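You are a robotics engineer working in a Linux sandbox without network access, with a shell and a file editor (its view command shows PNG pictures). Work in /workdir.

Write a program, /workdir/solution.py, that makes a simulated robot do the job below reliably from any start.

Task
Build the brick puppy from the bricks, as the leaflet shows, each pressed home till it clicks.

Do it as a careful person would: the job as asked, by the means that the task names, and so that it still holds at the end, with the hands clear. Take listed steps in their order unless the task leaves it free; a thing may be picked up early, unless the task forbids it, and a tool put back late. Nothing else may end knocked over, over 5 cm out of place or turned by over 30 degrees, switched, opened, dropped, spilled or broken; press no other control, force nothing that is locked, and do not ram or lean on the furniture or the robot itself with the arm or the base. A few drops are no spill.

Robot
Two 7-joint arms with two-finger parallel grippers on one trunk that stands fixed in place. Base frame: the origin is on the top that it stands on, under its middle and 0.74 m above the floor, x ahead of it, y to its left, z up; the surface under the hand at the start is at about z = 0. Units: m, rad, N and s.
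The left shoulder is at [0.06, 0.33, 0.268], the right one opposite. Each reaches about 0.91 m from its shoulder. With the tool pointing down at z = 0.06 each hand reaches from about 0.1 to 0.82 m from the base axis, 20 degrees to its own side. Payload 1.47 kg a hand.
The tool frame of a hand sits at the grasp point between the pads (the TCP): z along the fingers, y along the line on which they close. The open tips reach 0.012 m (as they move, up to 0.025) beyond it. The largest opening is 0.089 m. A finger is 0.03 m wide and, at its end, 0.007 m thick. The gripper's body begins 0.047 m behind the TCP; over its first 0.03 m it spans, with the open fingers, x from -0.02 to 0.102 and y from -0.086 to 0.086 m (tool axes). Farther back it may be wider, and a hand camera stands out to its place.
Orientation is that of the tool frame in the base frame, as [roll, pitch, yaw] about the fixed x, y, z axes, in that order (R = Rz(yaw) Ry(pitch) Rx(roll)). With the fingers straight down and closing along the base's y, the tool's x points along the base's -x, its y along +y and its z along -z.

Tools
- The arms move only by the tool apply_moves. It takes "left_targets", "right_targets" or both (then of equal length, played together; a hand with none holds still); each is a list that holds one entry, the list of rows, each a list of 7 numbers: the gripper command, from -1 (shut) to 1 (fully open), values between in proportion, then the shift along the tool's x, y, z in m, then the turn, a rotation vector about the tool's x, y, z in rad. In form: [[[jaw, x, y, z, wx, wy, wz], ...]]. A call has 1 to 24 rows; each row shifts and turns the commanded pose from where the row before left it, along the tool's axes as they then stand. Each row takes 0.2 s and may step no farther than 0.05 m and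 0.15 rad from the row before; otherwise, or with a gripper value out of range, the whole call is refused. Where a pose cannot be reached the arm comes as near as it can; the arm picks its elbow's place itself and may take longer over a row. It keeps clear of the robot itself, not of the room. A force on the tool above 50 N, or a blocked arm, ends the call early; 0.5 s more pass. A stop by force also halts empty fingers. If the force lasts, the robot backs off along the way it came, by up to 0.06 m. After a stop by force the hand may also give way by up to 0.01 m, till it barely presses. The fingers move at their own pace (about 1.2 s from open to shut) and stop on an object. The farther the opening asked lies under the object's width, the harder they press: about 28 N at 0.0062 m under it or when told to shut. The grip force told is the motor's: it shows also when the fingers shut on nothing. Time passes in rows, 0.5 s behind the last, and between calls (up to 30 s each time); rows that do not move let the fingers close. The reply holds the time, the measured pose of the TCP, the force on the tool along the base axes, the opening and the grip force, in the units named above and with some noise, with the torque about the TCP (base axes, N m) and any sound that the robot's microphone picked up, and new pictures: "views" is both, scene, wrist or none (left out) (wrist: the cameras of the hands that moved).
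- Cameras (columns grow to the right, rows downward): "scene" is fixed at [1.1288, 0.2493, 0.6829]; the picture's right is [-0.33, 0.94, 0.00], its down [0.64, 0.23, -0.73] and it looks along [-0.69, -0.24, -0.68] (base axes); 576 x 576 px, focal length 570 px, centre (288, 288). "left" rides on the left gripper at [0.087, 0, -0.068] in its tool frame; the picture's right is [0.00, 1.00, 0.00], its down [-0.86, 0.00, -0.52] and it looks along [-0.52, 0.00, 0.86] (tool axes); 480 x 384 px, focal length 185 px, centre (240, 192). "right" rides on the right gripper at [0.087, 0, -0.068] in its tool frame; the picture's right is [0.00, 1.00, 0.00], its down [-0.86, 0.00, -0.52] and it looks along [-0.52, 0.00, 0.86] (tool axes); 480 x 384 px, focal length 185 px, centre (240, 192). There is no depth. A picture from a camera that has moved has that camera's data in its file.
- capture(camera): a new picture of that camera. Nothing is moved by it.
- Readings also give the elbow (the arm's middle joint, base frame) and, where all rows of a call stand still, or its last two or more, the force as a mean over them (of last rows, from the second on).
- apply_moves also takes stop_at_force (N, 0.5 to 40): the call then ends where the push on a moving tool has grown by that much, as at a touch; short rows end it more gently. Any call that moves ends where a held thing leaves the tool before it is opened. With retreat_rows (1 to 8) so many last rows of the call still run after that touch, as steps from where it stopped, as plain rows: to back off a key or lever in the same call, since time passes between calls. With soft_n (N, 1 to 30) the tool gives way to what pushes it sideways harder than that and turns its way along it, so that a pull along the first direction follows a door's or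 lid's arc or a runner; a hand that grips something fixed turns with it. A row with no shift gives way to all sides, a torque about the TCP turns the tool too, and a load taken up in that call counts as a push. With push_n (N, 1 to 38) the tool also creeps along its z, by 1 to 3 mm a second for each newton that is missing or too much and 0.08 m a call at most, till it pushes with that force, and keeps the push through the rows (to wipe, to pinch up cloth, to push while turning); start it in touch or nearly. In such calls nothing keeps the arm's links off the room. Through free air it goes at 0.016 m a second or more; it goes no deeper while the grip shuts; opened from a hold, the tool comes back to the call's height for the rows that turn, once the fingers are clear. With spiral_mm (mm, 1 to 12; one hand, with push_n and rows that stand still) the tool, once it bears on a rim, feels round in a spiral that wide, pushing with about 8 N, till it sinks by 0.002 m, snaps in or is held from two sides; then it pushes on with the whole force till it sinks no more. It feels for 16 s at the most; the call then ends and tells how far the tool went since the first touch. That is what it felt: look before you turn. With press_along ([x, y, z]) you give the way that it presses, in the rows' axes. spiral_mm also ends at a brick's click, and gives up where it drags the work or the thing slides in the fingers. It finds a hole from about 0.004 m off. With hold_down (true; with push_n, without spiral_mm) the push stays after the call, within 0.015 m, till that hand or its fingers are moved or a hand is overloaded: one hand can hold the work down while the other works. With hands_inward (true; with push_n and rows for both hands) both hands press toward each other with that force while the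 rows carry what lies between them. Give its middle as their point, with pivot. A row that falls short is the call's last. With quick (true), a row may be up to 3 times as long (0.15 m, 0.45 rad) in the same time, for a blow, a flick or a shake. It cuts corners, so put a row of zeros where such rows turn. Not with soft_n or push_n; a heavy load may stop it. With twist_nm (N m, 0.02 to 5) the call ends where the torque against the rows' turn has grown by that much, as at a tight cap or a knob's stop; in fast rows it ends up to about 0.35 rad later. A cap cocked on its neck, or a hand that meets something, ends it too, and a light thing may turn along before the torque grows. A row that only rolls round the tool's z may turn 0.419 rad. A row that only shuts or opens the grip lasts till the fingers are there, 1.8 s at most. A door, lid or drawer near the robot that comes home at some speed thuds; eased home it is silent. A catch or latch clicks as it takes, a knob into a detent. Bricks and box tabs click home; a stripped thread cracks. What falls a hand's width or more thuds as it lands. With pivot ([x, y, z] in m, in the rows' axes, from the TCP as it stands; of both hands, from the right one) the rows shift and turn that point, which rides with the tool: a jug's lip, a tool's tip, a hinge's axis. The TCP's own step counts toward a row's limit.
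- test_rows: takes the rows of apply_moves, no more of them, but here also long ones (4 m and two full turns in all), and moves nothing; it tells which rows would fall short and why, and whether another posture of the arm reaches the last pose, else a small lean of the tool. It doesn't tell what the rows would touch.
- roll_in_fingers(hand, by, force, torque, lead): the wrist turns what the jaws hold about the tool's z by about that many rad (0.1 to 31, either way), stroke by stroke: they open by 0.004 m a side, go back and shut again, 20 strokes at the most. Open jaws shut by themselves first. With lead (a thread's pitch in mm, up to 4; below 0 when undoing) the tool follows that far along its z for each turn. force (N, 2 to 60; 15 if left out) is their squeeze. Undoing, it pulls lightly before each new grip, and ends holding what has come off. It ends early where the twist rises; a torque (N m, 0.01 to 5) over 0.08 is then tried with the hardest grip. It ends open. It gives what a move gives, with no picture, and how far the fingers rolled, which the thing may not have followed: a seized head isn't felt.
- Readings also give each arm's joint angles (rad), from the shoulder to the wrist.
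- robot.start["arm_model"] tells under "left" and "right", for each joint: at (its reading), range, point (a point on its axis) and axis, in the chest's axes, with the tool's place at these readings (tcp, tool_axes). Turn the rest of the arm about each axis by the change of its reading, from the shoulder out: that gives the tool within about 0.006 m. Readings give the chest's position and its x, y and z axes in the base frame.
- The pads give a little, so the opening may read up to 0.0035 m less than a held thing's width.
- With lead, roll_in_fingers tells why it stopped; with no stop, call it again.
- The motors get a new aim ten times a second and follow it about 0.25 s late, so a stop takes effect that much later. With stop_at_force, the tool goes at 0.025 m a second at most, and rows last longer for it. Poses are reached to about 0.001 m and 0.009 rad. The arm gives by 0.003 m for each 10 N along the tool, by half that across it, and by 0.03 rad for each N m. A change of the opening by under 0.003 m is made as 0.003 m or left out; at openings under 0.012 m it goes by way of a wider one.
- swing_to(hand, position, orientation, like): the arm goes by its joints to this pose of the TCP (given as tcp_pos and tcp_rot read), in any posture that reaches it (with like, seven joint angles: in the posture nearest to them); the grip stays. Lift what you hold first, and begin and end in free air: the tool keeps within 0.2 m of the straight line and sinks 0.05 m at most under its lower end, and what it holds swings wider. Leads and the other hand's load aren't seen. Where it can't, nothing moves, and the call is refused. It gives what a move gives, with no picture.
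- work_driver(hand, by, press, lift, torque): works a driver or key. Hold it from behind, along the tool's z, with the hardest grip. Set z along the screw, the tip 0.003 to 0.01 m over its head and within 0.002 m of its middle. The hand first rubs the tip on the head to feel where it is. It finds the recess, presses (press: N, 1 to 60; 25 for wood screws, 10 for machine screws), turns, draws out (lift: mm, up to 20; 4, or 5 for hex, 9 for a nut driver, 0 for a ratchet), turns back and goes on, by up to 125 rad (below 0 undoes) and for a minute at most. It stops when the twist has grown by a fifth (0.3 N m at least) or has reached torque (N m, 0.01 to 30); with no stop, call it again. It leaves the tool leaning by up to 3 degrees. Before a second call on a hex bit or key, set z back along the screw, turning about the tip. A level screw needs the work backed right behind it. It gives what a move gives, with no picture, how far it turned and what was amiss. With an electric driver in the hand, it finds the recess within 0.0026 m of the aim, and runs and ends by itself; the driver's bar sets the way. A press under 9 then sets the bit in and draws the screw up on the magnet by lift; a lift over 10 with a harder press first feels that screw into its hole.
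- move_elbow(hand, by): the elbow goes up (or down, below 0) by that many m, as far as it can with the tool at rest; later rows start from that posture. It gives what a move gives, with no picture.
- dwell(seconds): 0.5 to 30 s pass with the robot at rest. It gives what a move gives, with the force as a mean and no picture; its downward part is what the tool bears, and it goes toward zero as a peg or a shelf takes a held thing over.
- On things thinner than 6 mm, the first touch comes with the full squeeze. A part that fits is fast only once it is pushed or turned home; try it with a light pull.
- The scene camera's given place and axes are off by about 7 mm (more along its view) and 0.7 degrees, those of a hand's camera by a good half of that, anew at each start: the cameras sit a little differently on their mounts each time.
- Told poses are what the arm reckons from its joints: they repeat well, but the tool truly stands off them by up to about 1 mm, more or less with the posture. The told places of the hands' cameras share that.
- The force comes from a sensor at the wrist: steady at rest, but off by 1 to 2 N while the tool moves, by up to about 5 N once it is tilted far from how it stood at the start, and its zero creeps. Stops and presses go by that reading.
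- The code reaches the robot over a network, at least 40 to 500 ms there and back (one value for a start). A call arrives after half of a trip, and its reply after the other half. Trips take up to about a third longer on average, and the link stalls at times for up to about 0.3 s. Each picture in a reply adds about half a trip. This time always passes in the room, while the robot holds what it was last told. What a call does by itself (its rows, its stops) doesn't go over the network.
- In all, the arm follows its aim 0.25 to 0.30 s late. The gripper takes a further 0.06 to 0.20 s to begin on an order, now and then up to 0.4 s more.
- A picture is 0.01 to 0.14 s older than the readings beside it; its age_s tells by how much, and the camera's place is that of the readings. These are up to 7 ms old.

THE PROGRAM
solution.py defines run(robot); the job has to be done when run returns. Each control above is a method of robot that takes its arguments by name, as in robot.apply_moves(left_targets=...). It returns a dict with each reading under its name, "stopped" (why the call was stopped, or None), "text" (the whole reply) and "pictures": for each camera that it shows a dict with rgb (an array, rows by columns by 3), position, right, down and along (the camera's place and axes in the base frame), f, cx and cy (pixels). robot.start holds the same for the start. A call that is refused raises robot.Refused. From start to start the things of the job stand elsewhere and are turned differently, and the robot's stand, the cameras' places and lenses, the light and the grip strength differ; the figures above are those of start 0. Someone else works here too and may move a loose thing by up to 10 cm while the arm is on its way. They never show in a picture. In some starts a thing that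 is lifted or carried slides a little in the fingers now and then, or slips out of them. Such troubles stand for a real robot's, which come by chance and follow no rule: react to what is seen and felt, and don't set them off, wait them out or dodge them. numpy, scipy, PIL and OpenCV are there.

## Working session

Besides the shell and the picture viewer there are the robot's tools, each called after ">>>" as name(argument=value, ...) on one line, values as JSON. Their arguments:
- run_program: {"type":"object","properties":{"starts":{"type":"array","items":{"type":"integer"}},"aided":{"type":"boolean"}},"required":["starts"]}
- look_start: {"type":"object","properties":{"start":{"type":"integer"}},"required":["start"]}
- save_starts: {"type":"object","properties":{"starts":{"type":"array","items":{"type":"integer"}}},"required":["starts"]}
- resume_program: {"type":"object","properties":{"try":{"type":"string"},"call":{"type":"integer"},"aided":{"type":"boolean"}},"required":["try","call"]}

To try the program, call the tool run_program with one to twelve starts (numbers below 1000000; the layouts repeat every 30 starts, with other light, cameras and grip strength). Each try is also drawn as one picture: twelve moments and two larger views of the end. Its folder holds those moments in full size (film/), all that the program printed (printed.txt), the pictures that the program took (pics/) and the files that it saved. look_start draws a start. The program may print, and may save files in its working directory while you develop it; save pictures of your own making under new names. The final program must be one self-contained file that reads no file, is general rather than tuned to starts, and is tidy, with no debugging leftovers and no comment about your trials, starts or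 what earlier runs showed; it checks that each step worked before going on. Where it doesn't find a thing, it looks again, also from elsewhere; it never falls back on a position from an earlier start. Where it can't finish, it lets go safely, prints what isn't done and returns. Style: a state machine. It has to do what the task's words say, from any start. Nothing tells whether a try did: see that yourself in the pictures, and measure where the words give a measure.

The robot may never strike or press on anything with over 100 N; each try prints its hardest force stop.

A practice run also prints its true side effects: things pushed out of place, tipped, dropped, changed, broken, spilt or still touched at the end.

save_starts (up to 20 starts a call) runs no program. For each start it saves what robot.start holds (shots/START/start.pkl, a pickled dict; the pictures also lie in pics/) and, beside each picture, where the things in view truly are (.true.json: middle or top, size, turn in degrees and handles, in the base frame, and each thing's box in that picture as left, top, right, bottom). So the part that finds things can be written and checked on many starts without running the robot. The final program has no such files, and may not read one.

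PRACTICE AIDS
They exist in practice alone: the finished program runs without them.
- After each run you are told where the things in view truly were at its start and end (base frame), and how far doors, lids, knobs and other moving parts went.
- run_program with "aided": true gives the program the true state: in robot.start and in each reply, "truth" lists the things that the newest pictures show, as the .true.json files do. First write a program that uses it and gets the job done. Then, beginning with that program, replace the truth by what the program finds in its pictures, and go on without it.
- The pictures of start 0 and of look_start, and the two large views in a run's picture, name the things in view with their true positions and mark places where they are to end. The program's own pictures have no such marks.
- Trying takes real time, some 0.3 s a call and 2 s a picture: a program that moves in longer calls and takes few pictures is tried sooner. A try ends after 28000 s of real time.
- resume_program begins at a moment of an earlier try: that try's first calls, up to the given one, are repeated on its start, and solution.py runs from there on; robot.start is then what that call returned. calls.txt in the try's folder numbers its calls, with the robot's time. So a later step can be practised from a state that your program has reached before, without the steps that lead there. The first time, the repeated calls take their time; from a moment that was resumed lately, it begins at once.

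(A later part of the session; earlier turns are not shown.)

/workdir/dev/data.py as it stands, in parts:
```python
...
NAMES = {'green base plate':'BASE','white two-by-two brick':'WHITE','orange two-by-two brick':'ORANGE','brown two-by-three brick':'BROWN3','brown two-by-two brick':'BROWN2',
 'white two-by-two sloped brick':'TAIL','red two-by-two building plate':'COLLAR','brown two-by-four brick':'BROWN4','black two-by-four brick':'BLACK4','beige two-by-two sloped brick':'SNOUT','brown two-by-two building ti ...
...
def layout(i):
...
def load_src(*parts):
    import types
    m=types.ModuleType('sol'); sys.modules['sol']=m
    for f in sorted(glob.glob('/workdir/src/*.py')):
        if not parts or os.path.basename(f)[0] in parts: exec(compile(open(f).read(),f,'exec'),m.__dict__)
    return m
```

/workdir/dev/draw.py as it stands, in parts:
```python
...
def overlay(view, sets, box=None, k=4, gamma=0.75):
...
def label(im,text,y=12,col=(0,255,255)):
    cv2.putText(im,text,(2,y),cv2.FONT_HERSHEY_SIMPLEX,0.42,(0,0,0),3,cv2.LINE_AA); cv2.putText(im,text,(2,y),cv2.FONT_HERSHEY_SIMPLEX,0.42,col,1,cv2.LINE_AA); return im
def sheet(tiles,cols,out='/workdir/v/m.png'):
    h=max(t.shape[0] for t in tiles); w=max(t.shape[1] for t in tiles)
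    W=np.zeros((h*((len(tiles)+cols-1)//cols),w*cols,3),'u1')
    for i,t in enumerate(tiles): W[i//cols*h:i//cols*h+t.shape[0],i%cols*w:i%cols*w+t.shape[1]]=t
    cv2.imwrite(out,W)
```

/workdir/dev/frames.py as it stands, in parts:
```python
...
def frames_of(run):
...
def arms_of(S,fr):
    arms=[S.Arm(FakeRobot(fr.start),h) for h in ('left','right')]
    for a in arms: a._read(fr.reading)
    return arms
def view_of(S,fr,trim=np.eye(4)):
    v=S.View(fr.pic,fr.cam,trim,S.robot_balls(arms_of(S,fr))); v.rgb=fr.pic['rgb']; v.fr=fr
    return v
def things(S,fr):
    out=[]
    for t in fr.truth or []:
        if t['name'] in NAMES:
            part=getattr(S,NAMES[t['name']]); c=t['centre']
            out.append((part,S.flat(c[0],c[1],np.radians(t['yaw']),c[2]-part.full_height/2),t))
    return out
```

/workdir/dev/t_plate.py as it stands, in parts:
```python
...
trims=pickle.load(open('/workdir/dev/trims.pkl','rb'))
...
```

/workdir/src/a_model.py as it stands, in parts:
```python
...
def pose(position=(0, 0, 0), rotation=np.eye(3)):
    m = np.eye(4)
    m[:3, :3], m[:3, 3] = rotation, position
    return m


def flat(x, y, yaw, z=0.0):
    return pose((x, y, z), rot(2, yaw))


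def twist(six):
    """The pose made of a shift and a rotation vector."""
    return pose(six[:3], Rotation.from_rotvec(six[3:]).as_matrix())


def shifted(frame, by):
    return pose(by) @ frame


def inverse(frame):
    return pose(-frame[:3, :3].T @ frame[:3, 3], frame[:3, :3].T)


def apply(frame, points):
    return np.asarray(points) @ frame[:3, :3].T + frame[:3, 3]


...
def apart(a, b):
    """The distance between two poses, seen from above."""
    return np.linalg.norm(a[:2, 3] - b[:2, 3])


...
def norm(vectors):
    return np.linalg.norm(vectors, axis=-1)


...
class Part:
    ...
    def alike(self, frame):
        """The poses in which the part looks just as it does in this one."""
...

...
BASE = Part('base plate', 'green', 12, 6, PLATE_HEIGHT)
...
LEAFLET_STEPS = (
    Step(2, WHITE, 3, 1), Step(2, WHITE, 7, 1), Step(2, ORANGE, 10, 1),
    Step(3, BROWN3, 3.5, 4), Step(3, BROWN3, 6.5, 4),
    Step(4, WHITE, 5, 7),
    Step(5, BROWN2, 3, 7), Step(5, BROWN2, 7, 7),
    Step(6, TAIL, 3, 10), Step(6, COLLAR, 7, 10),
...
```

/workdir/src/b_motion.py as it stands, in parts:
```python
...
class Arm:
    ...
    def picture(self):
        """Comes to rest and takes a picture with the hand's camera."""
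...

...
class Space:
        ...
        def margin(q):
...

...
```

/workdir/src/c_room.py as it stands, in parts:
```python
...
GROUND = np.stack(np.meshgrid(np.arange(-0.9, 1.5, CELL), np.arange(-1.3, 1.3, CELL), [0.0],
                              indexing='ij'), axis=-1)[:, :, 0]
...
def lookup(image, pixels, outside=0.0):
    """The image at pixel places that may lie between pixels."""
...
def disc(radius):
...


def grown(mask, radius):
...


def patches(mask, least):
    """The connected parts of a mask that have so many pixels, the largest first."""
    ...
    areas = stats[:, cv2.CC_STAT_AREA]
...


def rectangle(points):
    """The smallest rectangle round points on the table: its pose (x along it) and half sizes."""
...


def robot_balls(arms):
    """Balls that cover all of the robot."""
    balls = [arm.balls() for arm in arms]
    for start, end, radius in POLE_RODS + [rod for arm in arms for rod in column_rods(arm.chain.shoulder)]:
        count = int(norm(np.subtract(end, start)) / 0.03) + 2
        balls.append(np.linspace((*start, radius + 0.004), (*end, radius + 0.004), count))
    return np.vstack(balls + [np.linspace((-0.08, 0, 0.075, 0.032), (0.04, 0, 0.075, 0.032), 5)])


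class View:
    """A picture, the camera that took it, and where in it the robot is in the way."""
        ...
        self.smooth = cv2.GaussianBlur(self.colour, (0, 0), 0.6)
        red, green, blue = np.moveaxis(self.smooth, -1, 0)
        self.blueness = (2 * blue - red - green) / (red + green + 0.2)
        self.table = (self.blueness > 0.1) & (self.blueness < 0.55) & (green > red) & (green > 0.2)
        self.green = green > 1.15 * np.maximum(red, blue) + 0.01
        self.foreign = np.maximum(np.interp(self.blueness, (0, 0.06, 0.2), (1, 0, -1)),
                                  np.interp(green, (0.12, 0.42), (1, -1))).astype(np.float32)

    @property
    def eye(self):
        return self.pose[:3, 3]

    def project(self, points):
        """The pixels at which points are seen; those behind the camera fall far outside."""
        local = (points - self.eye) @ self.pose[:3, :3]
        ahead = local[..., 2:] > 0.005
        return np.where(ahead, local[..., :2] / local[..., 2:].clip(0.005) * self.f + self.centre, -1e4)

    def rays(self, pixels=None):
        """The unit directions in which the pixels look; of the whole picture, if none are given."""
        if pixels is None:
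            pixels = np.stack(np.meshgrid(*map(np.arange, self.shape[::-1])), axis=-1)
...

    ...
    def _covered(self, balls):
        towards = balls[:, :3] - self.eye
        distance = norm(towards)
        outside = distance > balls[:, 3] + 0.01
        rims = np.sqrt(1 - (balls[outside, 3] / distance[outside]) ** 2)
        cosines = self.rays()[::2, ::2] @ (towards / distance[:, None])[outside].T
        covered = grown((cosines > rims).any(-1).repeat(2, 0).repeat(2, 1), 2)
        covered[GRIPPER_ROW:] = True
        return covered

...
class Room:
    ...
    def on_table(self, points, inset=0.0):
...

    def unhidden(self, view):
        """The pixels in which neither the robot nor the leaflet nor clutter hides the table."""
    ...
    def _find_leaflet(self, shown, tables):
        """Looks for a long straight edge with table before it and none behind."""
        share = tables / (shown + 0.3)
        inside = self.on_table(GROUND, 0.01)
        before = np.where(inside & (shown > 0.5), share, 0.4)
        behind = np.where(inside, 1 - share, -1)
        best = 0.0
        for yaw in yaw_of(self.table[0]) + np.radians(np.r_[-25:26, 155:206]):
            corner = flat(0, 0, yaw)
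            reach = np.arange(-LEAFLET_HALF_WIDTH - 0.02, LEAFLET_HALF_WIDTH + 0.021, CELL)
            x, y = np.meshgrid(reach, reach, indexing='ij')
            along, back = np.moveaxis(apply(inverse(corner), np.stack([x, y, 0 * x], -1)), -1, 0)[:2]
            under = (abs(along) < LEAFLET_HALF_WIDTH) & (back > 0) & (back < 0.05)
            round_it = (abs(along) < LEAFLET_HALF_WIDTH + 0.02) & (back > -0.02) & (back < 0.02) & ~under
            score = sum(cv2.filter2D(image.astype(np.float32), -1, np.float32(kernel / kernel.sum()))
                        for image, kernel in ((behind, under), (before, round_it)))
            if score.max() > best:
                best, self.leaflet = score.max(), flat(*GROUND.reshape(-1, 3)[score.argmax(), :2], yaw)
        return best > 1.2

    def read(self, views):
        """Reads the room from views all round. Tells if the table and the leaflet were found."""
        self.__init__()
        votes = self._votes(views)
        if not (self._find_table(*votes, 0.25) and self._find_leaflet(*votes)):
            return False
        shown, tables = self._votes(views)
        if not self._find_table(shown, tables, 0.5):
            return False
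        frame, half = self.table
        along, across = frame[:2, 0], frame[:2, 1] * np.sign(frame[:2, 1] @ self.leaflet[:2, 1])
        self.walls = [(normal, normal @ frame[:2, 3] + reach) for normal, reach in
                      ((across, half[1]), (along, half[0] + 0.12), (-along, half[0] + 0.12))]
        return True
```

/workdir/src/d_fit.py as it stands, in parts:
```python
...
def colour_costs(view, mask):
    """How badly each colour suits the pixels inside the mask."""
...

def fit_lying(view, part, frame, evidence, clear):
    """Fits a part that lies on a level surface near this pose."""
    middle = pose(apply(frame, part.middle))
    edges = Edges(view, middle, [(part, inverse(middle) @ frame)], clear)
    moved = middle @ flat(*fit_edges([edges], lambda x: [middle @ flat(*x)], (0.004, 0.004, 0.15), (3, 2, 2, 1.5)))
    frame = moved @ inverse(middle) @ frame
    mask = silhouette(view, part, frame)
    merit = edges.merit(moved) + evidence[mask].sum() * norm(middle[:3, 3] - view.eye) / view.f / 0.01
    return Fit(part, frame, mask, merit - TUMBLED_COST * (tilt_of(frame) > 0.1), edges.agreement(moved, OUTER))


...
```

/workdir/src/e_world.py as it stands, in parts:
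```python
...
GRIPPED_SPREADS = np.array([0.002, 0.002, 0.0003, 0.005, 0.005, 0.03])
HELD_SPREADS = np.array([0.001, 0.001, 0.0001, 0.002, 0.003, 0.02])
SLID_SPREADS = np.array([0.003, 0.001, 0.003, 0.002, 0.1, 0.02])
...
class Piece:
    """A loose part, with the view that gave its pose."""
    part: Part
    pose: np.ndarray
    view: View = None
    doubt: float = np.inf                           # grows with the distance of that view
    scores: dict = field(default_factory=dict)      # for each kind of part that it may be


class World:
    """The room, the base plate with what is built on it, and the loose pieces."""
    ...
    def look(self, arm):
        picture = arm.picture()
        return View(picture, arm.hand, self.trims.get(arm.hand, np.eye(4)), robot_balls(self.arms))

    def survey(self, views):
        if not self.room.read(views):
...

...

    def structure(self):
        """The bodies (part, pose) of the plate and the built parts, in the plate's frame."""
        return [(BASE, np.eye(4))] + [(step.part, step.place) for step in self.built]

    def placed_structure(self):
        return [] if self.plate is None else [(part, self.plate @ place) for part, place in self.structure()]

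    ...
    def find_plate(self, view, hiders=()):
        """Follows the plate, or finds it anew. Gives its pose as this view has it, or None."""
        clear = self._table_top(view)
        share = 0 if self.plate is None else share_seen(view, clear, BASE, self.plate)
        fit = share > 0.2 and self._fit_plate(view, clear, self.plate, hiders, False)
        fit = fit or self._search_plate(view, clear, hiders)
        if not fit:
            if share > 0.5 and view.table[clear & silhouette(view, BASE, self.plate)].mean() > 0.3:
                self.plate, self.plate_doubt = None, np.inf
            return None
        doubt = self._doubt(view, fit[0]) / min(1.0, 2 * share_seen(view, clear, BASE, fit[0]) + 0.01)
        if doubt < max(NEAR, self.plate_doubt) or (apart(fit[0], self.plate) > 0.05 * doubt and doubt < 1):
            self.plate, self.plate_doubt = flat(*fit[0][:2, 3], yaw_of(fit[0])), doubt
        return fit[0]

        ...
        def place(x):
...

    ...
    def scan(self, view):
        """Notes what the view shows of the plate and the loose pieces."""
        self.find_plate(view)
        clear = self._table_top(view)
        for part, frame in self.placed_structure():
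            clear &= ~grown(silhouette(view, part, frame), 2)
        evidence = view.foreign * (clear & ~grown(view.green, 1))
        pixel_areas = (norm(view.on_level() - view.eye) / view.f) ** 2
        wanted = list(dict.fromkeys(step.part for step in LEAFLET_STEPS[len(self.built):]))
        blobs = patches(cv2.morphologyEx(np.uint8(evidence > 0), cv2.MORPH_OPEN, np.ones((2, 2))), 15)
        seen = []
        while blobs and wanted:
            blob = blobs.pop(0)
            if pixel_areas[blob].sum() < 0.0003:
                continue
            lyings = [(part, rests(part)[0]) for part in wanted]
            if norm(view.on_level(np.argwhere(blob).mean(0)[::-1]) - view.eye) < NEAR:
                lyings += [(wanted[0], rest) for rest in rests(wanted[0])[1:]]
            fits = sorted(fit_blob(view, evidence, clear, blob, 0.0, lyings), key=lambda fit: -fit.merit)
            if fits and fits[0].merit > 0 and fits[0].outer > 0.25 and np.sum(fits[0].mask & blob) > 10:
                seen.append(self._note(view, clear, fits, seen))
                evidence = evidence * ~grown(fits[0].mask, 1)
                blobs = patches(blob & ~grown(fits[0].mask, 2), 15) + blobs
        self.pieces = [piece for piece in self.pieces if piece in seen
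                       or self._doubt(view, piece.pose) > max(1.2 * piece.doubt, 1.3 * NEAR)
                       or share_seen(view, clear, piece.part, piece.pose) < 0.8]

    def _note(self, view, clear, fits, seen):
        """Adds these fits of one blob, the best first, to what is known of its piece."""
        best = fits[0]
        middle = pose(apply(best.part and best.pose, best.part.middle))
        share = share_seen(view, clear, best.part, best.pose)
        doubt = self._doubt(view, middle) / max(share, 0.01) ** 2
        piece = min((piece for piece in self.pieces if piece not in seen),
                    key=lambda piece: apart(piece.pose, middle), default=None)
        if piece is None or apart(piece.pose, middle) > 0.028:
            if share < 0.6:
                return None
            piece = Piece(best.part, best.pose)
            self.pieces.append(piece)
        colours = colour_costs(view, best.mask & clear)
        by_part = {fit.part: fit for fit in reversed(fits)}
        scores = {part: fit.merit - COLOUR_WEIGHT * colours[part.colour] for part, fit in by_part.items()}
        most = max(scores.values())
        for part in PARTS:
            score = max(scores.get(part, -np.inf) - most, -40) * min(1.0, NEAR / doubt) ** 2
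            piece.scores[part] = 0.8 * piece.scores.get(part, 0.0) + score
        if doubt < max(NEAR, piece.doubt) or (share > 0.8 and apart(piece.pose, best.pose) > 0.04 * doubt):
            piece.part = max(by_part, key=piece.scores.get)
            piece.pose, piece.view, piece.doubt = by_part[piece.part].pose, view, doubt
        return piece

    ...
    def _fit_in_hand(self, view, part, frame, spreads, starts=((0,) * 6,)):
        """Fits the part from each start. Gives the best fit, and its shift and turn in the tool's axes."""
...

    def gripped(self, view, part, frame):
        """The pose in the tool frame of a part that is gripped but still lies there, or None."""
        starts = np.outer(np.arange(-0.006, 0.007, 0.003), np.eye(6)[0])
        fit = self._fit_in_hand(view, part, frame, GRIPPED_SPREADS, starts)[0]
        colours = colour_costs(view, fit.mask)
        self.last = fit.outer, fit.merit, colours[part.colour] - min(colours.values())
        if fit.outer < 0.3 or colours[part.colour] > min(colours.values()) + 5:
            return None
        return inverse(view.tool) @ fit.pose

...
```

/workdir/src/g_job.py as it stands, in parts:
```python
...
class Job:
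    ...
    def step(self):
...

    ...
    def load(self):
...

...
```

View /workdir/v/m.png

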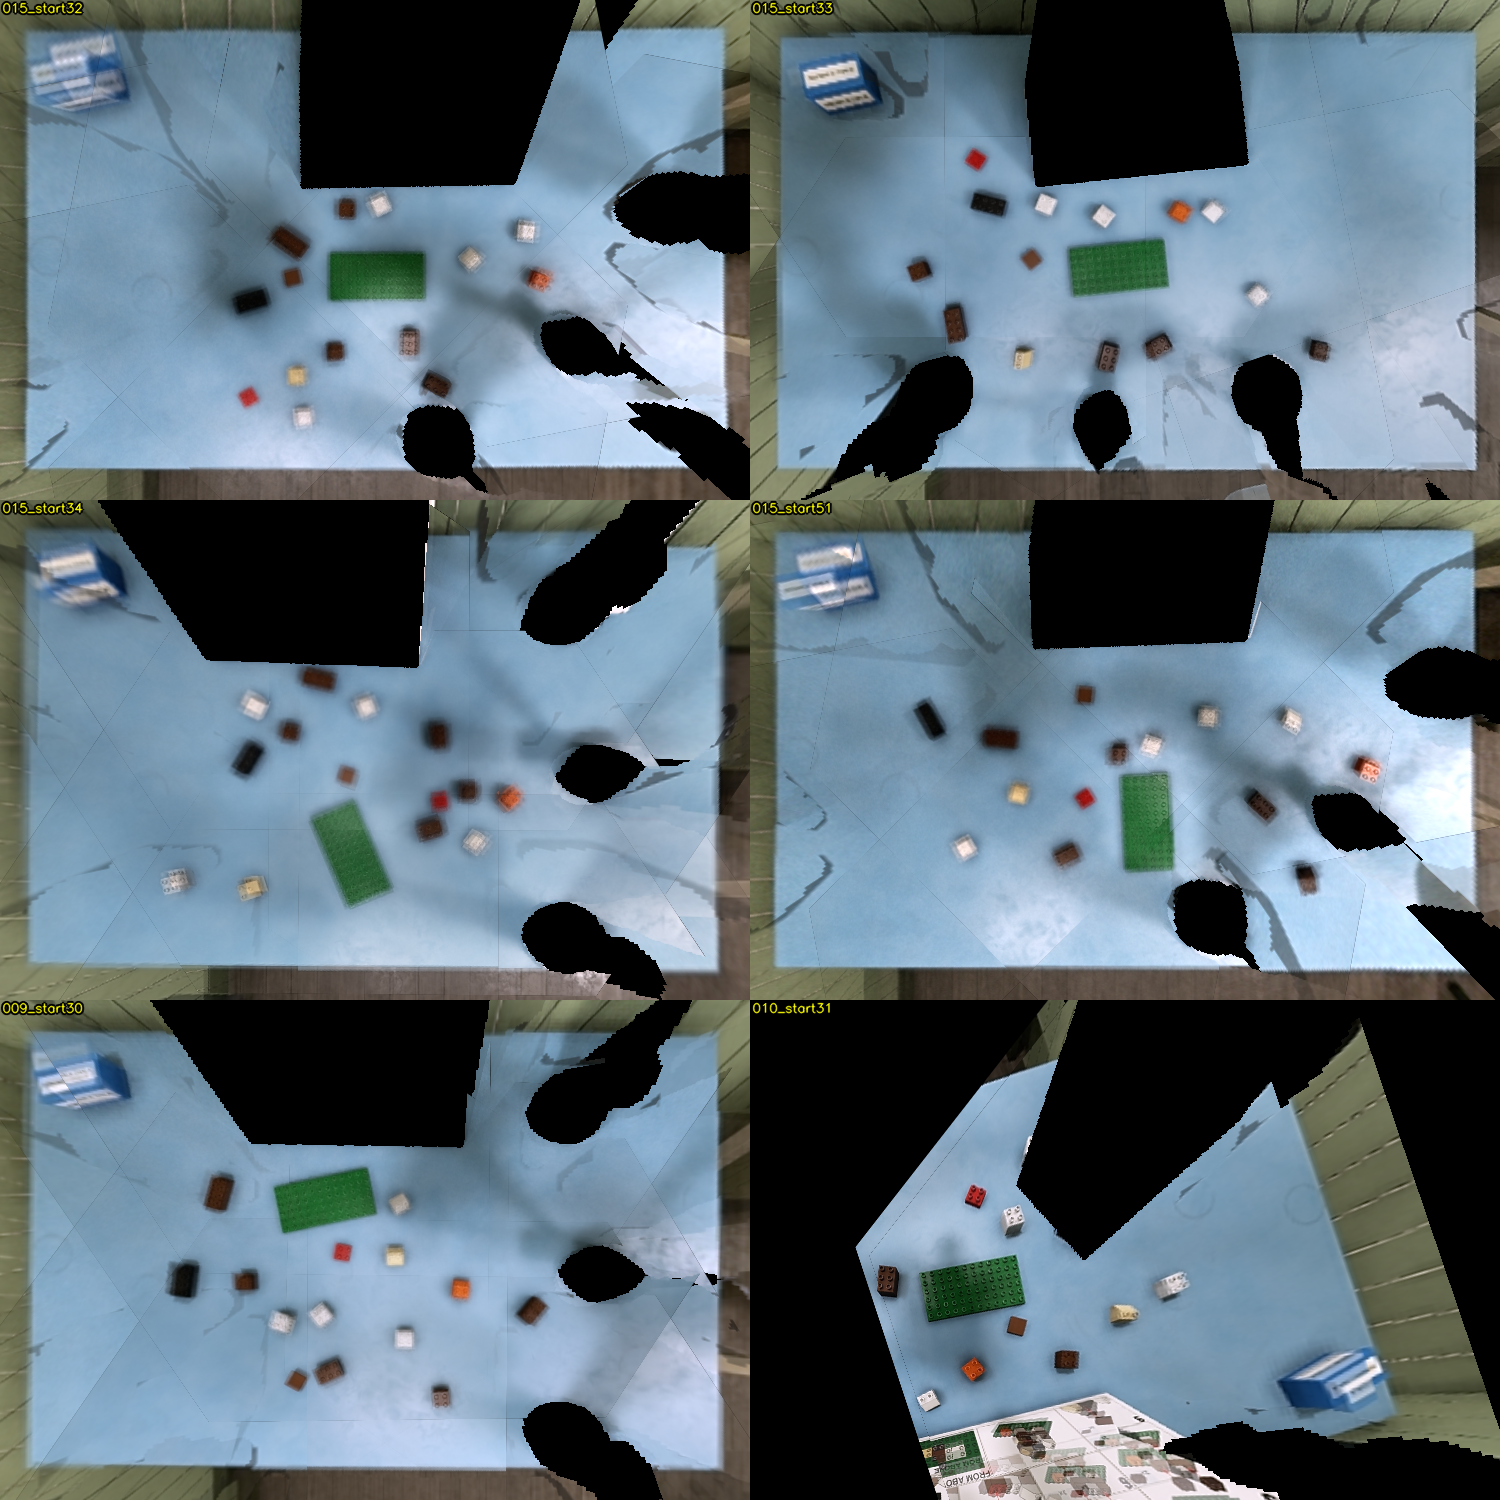

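```bash
cd /workdir && python - <<'E'
import re
p='src/c_room.py'; s=open(p).read()
s=s.replace('''        return best > 1.2

''','''        return best > 1.2

    def _find_clutter(self, views):
        """Puts a box round each deep blue thing on the table: none of the job's has that colour."""
        votes = sum(lookup(self.unhidden(view) & (view.blueness > 0.8), view.project(GROUND)) for view in views)
        blue = cv2.morphologyEx(np.uint8((votes > 0.5) & self.on_table(GROUND)), cv2.MORPH_OPEN, disc(1))
        for cells in patches(grown(blue, 5), 400):
            frame, half = rectangle(GROUND[cells])
            self.clutter.append((shifted(frame, 0.03 * Z), np.r_[half, 0.03]))

''')
s=s.replace('''(-along, half[0] + 0.12))]
        return True''','''(-along, half[0] + 0.12))]
        self._find_clutter(views)
        return True''')
open(p,'w').write(s)
E
cat > dev/t_box.py <<'E'
import sys; sys.path.insert(0,'/workdir/dev')
from frames import *; from draw import *
S=load_src('a','b','c','d','e')
tiles=[]
for run in ['015_start32','015_start33','015_start34','015_start51','009_start30','011_start32','011_start33']:
    F=frames_of(run)
    V=[view_of(S,f) for f in F if f.state=='SURVEY'] or [view_of(S,f) for f in F[2:10]]
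    W=S.World(None); W.survey(V); r=W.room
    print(run,[(S.apply(S.inverse(r.table[0]),f[:3,3]).round(2),h.round(3)) for f,h in r.clutter])
    known=[(getattr(S,NAMES[t['name']]),S.flat(*t['centre'][:2],np.radians(t['yaw']))) for t in layout(int(run.split('start')[1])) if t['name'] in NAMES and 'base' not in t['name']]
    for p in W.pieces:
        if min(S.apart(p.pose,f) for q,f in known)>.03:
            print('  false',p.part.name,p.pose[:2,3].round(2),round(p.doubt,2))
            v=p.view; c=v.project(p.pose[None,:3,3])[0].astype(int); x0,y0=np.clip(c-40,0,(400,304))
            tiles.append(label(overlay(v,[(v.project(S.apply(p.pose,p.part.corners)),(0,0,255)),(np.argwhere(S.grown(v.clear,1)&~v.clear)[::3,::-1],(0,255,0))],(x0,y0,x0+80,y0+80),3),run[4:]+' '+p.part.name))
if tiles: sheet(tiles,5)
E
OMP_NUM_THREADS=1 timeout 560 python dev/t_box.py
```

```text
015_start32 [(array([ 0.58, -0.34,  0.03]), array([0.113, 0.072, 0.03 ]))]
015_start33 [(array([ 0.58, -0.34,  0.03]), array([0.11 , 0.067, 0.03 ]))]
015_start34 [(array([ 0.57, -0.33,  0.03]), array([0.094, 0.092, 0.03 ]))]
015_start51 [(array([ 0.59, -0.33,  0.03]), array([0.119, 0.068, 0.03 ]))]
  false orange 2x2 brick [ 0.06 -0.1 ] 0.88
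  false black 2x4 brick [0.74 0.62] 1.59
  false black 2x4 brick [0.7  0.51] 2.68
  false black 2x4 brick [0.79 0.72] 2.3
009_start30 [(array([ 0.57, -0.34,  0.03]), array([0.097, 0.092, 0.03 ]))]
011_start32 [(array([ 0.58, -0.34,  0.03]), array([0.113, 0.074, 0.03 ]))]
011_start33 [(array([ 0.59, -0.35,  0.03]), array([0.118, 0.072, 0.03 ]))]
```

View /workdir/v/m.png

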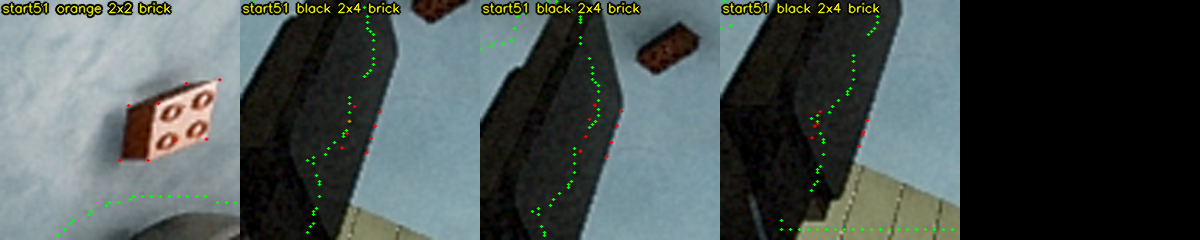

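```bash
cd /workdir && python - <<'E'
def edit(p,*pairs):
    s=open(p).read()
    for a,b in pairs:
        assert s.count(a)==1,(p,a,s.count(a))
        s=s.replace(a,b)
    open(p,'w').write(s)
edit('src/c_room.py',
("cosines = self.rays()[::2, ::2] @ (towards / distance[:, None])[outside].T","cosines = np.float32(self.rays()[::2, ::2]) @ np.float32(towards / distance[:, None])[outside].T"),
('''def robot_balls(arms):
    """Balls that cover all of the robot."""''','''def robot_balls(arms, margin):
    """Balls that cover all of the robot, with a margin."""'''),
("    return np.vstack(balls + [np.linspace((-0.08, 0, 0.075, 0.032), (0.04, 0, 0.075, 0.032), 5)])",
 "    balls.append(np.linspace((-0.08, 0, 0.075, 0.032), (0.04, 0, 0.075, 0.032), 5))\n    return np.vstack(balls) + (0, 0, 0, margin)"))
edit('src/e_world.py',
('''    """A loose part, with the view that gave its pose."""
    part: Part
    pose: np.ndarray
    view: View = None
    doubt: float = np.inf                           # grows with the distance of that view
''','''    """A loose part."""
    part: Part
    pose: np.ndarray
    doubt: float = np.inf                           # grows with the distance that it was seen from
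    fresh: bool = False                             # whether the last scan gave its pose
'''),
('''        picture = arm.picture()
        return View(picture, arm.hand, self.trims.get(arm.hand, np.eye(4)), robot_balls(self.arms))
''','''        picture = arm.picture()
        balls = robot_balls(self.arms, 0.002 if arm.hand in self.trims else 0.009)
        return View(picture, arm.hand, self.trims.get(arm.hand, np.eye(4)), balls)
'''),
('''    def structure(self):
''','''    @property
    def plate_lost(self):
        return self.plate_doubt == np.inf

    def structure(self):
'''),
("return [] if self.plate is None else [(part,","return [] if self.plate_lost else [(part,"),
("                self.plate, self.plate_doubt = None, np.inf\n            return None","                self.plate_doubt = np.inf\n            return None"),
('''        seen = []
        while blobs''','''        seen = []
        for piece in self.pieces:
            piece.fresh = False
        while blobs'''),
("best.part and best.pose","best.pose"),
("piece.pose, piece.view, piece.doubt = by_part[piece.part].pose, view, doubt","piece.pose, piece.doubt, piece.fresh = by_part[piece.part].pose, doubt, True"),
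)
s=open('src/e_world.py').read()
i=s.index("    def gripped(self")
s=s[:i]+'''    def gripped(self, view, piece, frame):
        """The pose in the tool frame of a piece that is gripped but still lies there, or None."""
        starts = np.outer(np.arange(-0.006, 0.007, 0.003), np.eye(6)[0])
        fit = self._fit_in_hand(view, piece.part, frame, GRIPPED_SPREADS, starts)[0]
        if fit.outer < 0.3 or not has_colour(view, fit):
            piece.scores[piece.part] -= 15
            return None
        return inverse(view.tool) @ fit.pose

    def held(self, view, part, grip):
        """The pose of a part that was gripped so, or None if it has slid in the fingers since."""
        fit, numbers = self._fit_in_hand(view, part, view.tool @ grip, HELD_SPREADS)
        starts = [(x, 0, z, 0, pitch, 0) for x, z in ((0, 0), (0, 0.004), (0, 0.008), (-0.003, 0), (-0.006, 0))
                  for pitch in (0, 0.2, -0.2)]
        slid = self._fit_in_hand(view, part, view.tool @ grip, SLID_SPREADS, starts)[0]
        jump = norm(view.project(apply(slid.pose, part.corners)) - view.project(apply(fit.pose, part.corners)))
        if fit.outer < 0.2 or abs(numbers[0]) > 0.0015 or (jump.max() > 3 and slid.merit > 1.15 * fit.merit + 10):
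            return None
        return fit.pose

    def confirm(self, view, step):
        """Counts the step as built if the view shows its part in its place."""
        plate = self.find_plate(view, [(step.part, self.plate @ step.place)])
        if plate is None:
            return False
        fit, numbers = self._fit_in_hand(view, step.part, plate @ step.place, HELD_SPREADS)
        if fit.outer < 0.25 or fit.merit < 10 or norm(numbers[:2]) > 0.001 or not has_colour(view, fit):
            return False
        self.built.append(step)
        return True
'''
open('src/e_world.py','w').write(s)
edit('src/d_fit.py',
('''def fit_lying(view''','''def has_colour(view, fit):
    costs = colour_costs(view, fit.mask)
    return costs[fit.part.colour] < min(costs.values()) + 5


def fit_lying(view'''))
edit('dev/frames.py',("S.robot_balls(arms_of(S,fr))","S.robot_balls(arms_of(S,fr),.009 if np.allclose(trim,np.eye(4)) else .002)"))
E
cat dev/t_held.py; python -c "
import pickle; t=pickle.load(open('/workdir/dev/trims.pkl','rb')); print(list(t))"
```

```text
from t_plate import *
def fit_part(v,part,frame,spreads,reaches=(3,3,2,2,1.5,1.5),hiders=()):
    clear=np.ones(v.shape,bool); clear[S.GRIPPER_ROW:]=False
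    mid=S.pose(frame[:3,:3]@part.middle+frame[:3,3],v.tool[:3,:3]); local=S.inverse(mid)@frame
    e=S.Edges(v,mid,[(part,local)],clear,hiders)
    x=S.fit_edges([e],lambda x:[mid@S.twist(x)],spreads,reaches)
    return mid@S.twist(x)@local,x,e,mid@S.twist(x)
if __name__=='__main__':
  tiles=[]; D=[]
  for run in sys.argv[1:]:
    grip=None
    for f in frames_of(run):
        if f.state not in ('GRASP','CARRY','ALIGN','PRESS') or (run,f.cam) not in trims: continue
        v=view_of(S,f,trims[run,f.cam]); part=S.LEAFLET_STEPS[f.n].part
        if f.state=='GRASP':
            f.state='CARRY'; h=held_of(f); f.state='GRASP'
            if not h: grip=None; continue
            fr=h[0][1]; fr[2,3]=0
            g,x,e,m=fit_part(v,part,fr,[.002,.002,.0003,.005,.005,.03]); grip=S.inverse(v.tool)@g
            g2,x2,_,_=fit_part(v,part,g,[.002,.002,.003,.005,.05,.03])
            print(f.n,part.name[:12],'GRASP vs truth',(x*1e3).round(1),'free',(x2*1e3).round(1))
            tiles.append(overlay(v,[(e.pixels(m),(0,0,255))],(200,180,280,290),k=3))
        elif grip is not None:
            hid=[(s.part,bodies_of(f,plate_of(f))[0]@s.place) for s in S.LEAFLET_STEPS[:f.n]]
            g,x,e,m=fit_part(v,part,v.tool@grip,[.002,.002,.0002,.005,.005,.03],hiders=hid)
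            g2,x2,_,_=fit_part(v,part,g,[.002,.002,.003,.005,.05,.03],hiders=hid)
            D.append(np.r_[x,x2]*1e3)
            if len(sys.argv)==2: print('       ',f.state,(x*1e3).round(2),'free',(x2*1e3).round(1))
  print(np.median(D,0).round(2),'\n',(1.48*np.median(abs(D-np.median(D,0)),0)).round(2))
  sheet(tiles[:32],8)
[('015_start32', 'left'), ('015_start32', 'right'), ('015_start33', 'left'), ('015_start33', 'right'), ('015_start34', 'left'), ('015_start34', 'right'), ('015_start51', 'left'), ('015_start51', 'right'), ('011_start32', 'right'), ('011_start33', 'left')]
```

```bash
cd /workdir && cat > dev/t_slide.py <<'E'
import sys; sys.path.insert(0,'/workdir/dev')
from frames import *
from collections import defaultdict
S=load_src('a','b','c','d','e'); trims=pickle.load(open('/workdir/dev/trims.pkl','rb'))
cases={'0':(0,0,0),'z1':(0,.001,0),'z2':(0,.002,0),'z3':(0,.003,0),'z5':(0,.005,0),'z8':(0,.008,0),'x3':(.003,0,0),'x-3':(-.003,0,0),'p.1':(0,0,.1),'p-.1':(0,0,-.1),'p.2':(0,0,.2)}
R=defaultdict(list)
for run in sys.argv[1:]:
    W=S.World(None); grip=None
    for f in frames_of(run):
        if f.state not in ('GRASP','CARRY','ALIGN','PRESS') or (run,f.cam) not in trims or (run=='015_start32' and f.n==13): continue
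        v=view_of(S,f,trims[run,f.cam]); step=S.LEAFLET_STEPS[f.n]; T=things(S,f); W.built=list(S.LEAFLET_STEPS[:f.n])
        if f.state=='GRASP':
            fr=min([g for p,g,t in T if p is step.part],key=lambda g:S.apart(g,v.tool)); fr[2,3]=0
            grip=W.gripped(v,S.Piece(step.part,fr,scores={step.part:0}),fr); first=True; continue
        P=[g for p,g,t in T if p is S.BASE]
        if grip is None or not P: continue
        P=P[0]; P[2,3]=0; W.plate=min(S.BASE.alike(P),key=lambda P:S.apart(P@step.place,v.tool)); W.plate_doubt=.1
        base=W.held(v,step.part,grip)
        R['all0'].append(base is None)
        if base is None: print(run,f.n,f.state,'rejected'); continue
        if f.state!='ALIGN' or not first: continue
        first=False
        for k,(x,z,p) in cases.items():
            c=S.pose((0,0,.02)); g=W.held(v,step.part,S.inverse(c@S.twist(np.array([x,0,z,0,p,0]))@S.inverse(c))@grip)
            R[k].append(g is None)
            if g is None: continue
            if k in('z3','z5','z8','x3','x-3','p.2'): R[k+' missed'].append(step.part.name[:9])
for k,a in R.items(): print(k,len(a),np.mean(a).round(2) if 'missed' not in k else a)
E
export OMP_NUM_THREADS=1; (timeout 560 python dev/t_slide.py 015_start32 015_start33 > /tmp/a.txt &  timeout 560 python dev/t_slide.py 015_start34 015_start51 > /tmp/b.txt; wait); cut -c1-200 /tmp/a.txt /tmp/b.txt
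```

```text
all0 108 0.0
0 27 0.0
z1 27 0.0
z2 27 0.11
z3 27 0.85
z5 27 1.0
z8 27 1.0
x3 27 1.0
x-3 27 0.96
p.1 27 0.44
p-.1 27 0.33
p.2 27 0.89
z3 missed 4 ['brown 2x3', 'brown 2x4', 'black 2x4', 'brown til']
x-3 missed 1 ['brown 2x2']
p.2 missed 3 ['red 2x2 p', 'white slo', 'red 2x2 p']
all0 96 0.0
0 28 0.0
z1 28 0.0
z2 28 0.21
z3 28 1.0
z5 28 1.0
z8 28 1.0
x3 28 0.96
x-3 28 0.93
p.1 28 0.43
p-.1 28 0.29
p.2 28 0.86
x3 missed 1 ['brown 2x2']
x-3 missed 2 ['white slo', 'brown 2x3']
p.2 missed 4 ['white slo', 'red 2x2 p', 'brown 2x2', 'red 2x2 p']
```

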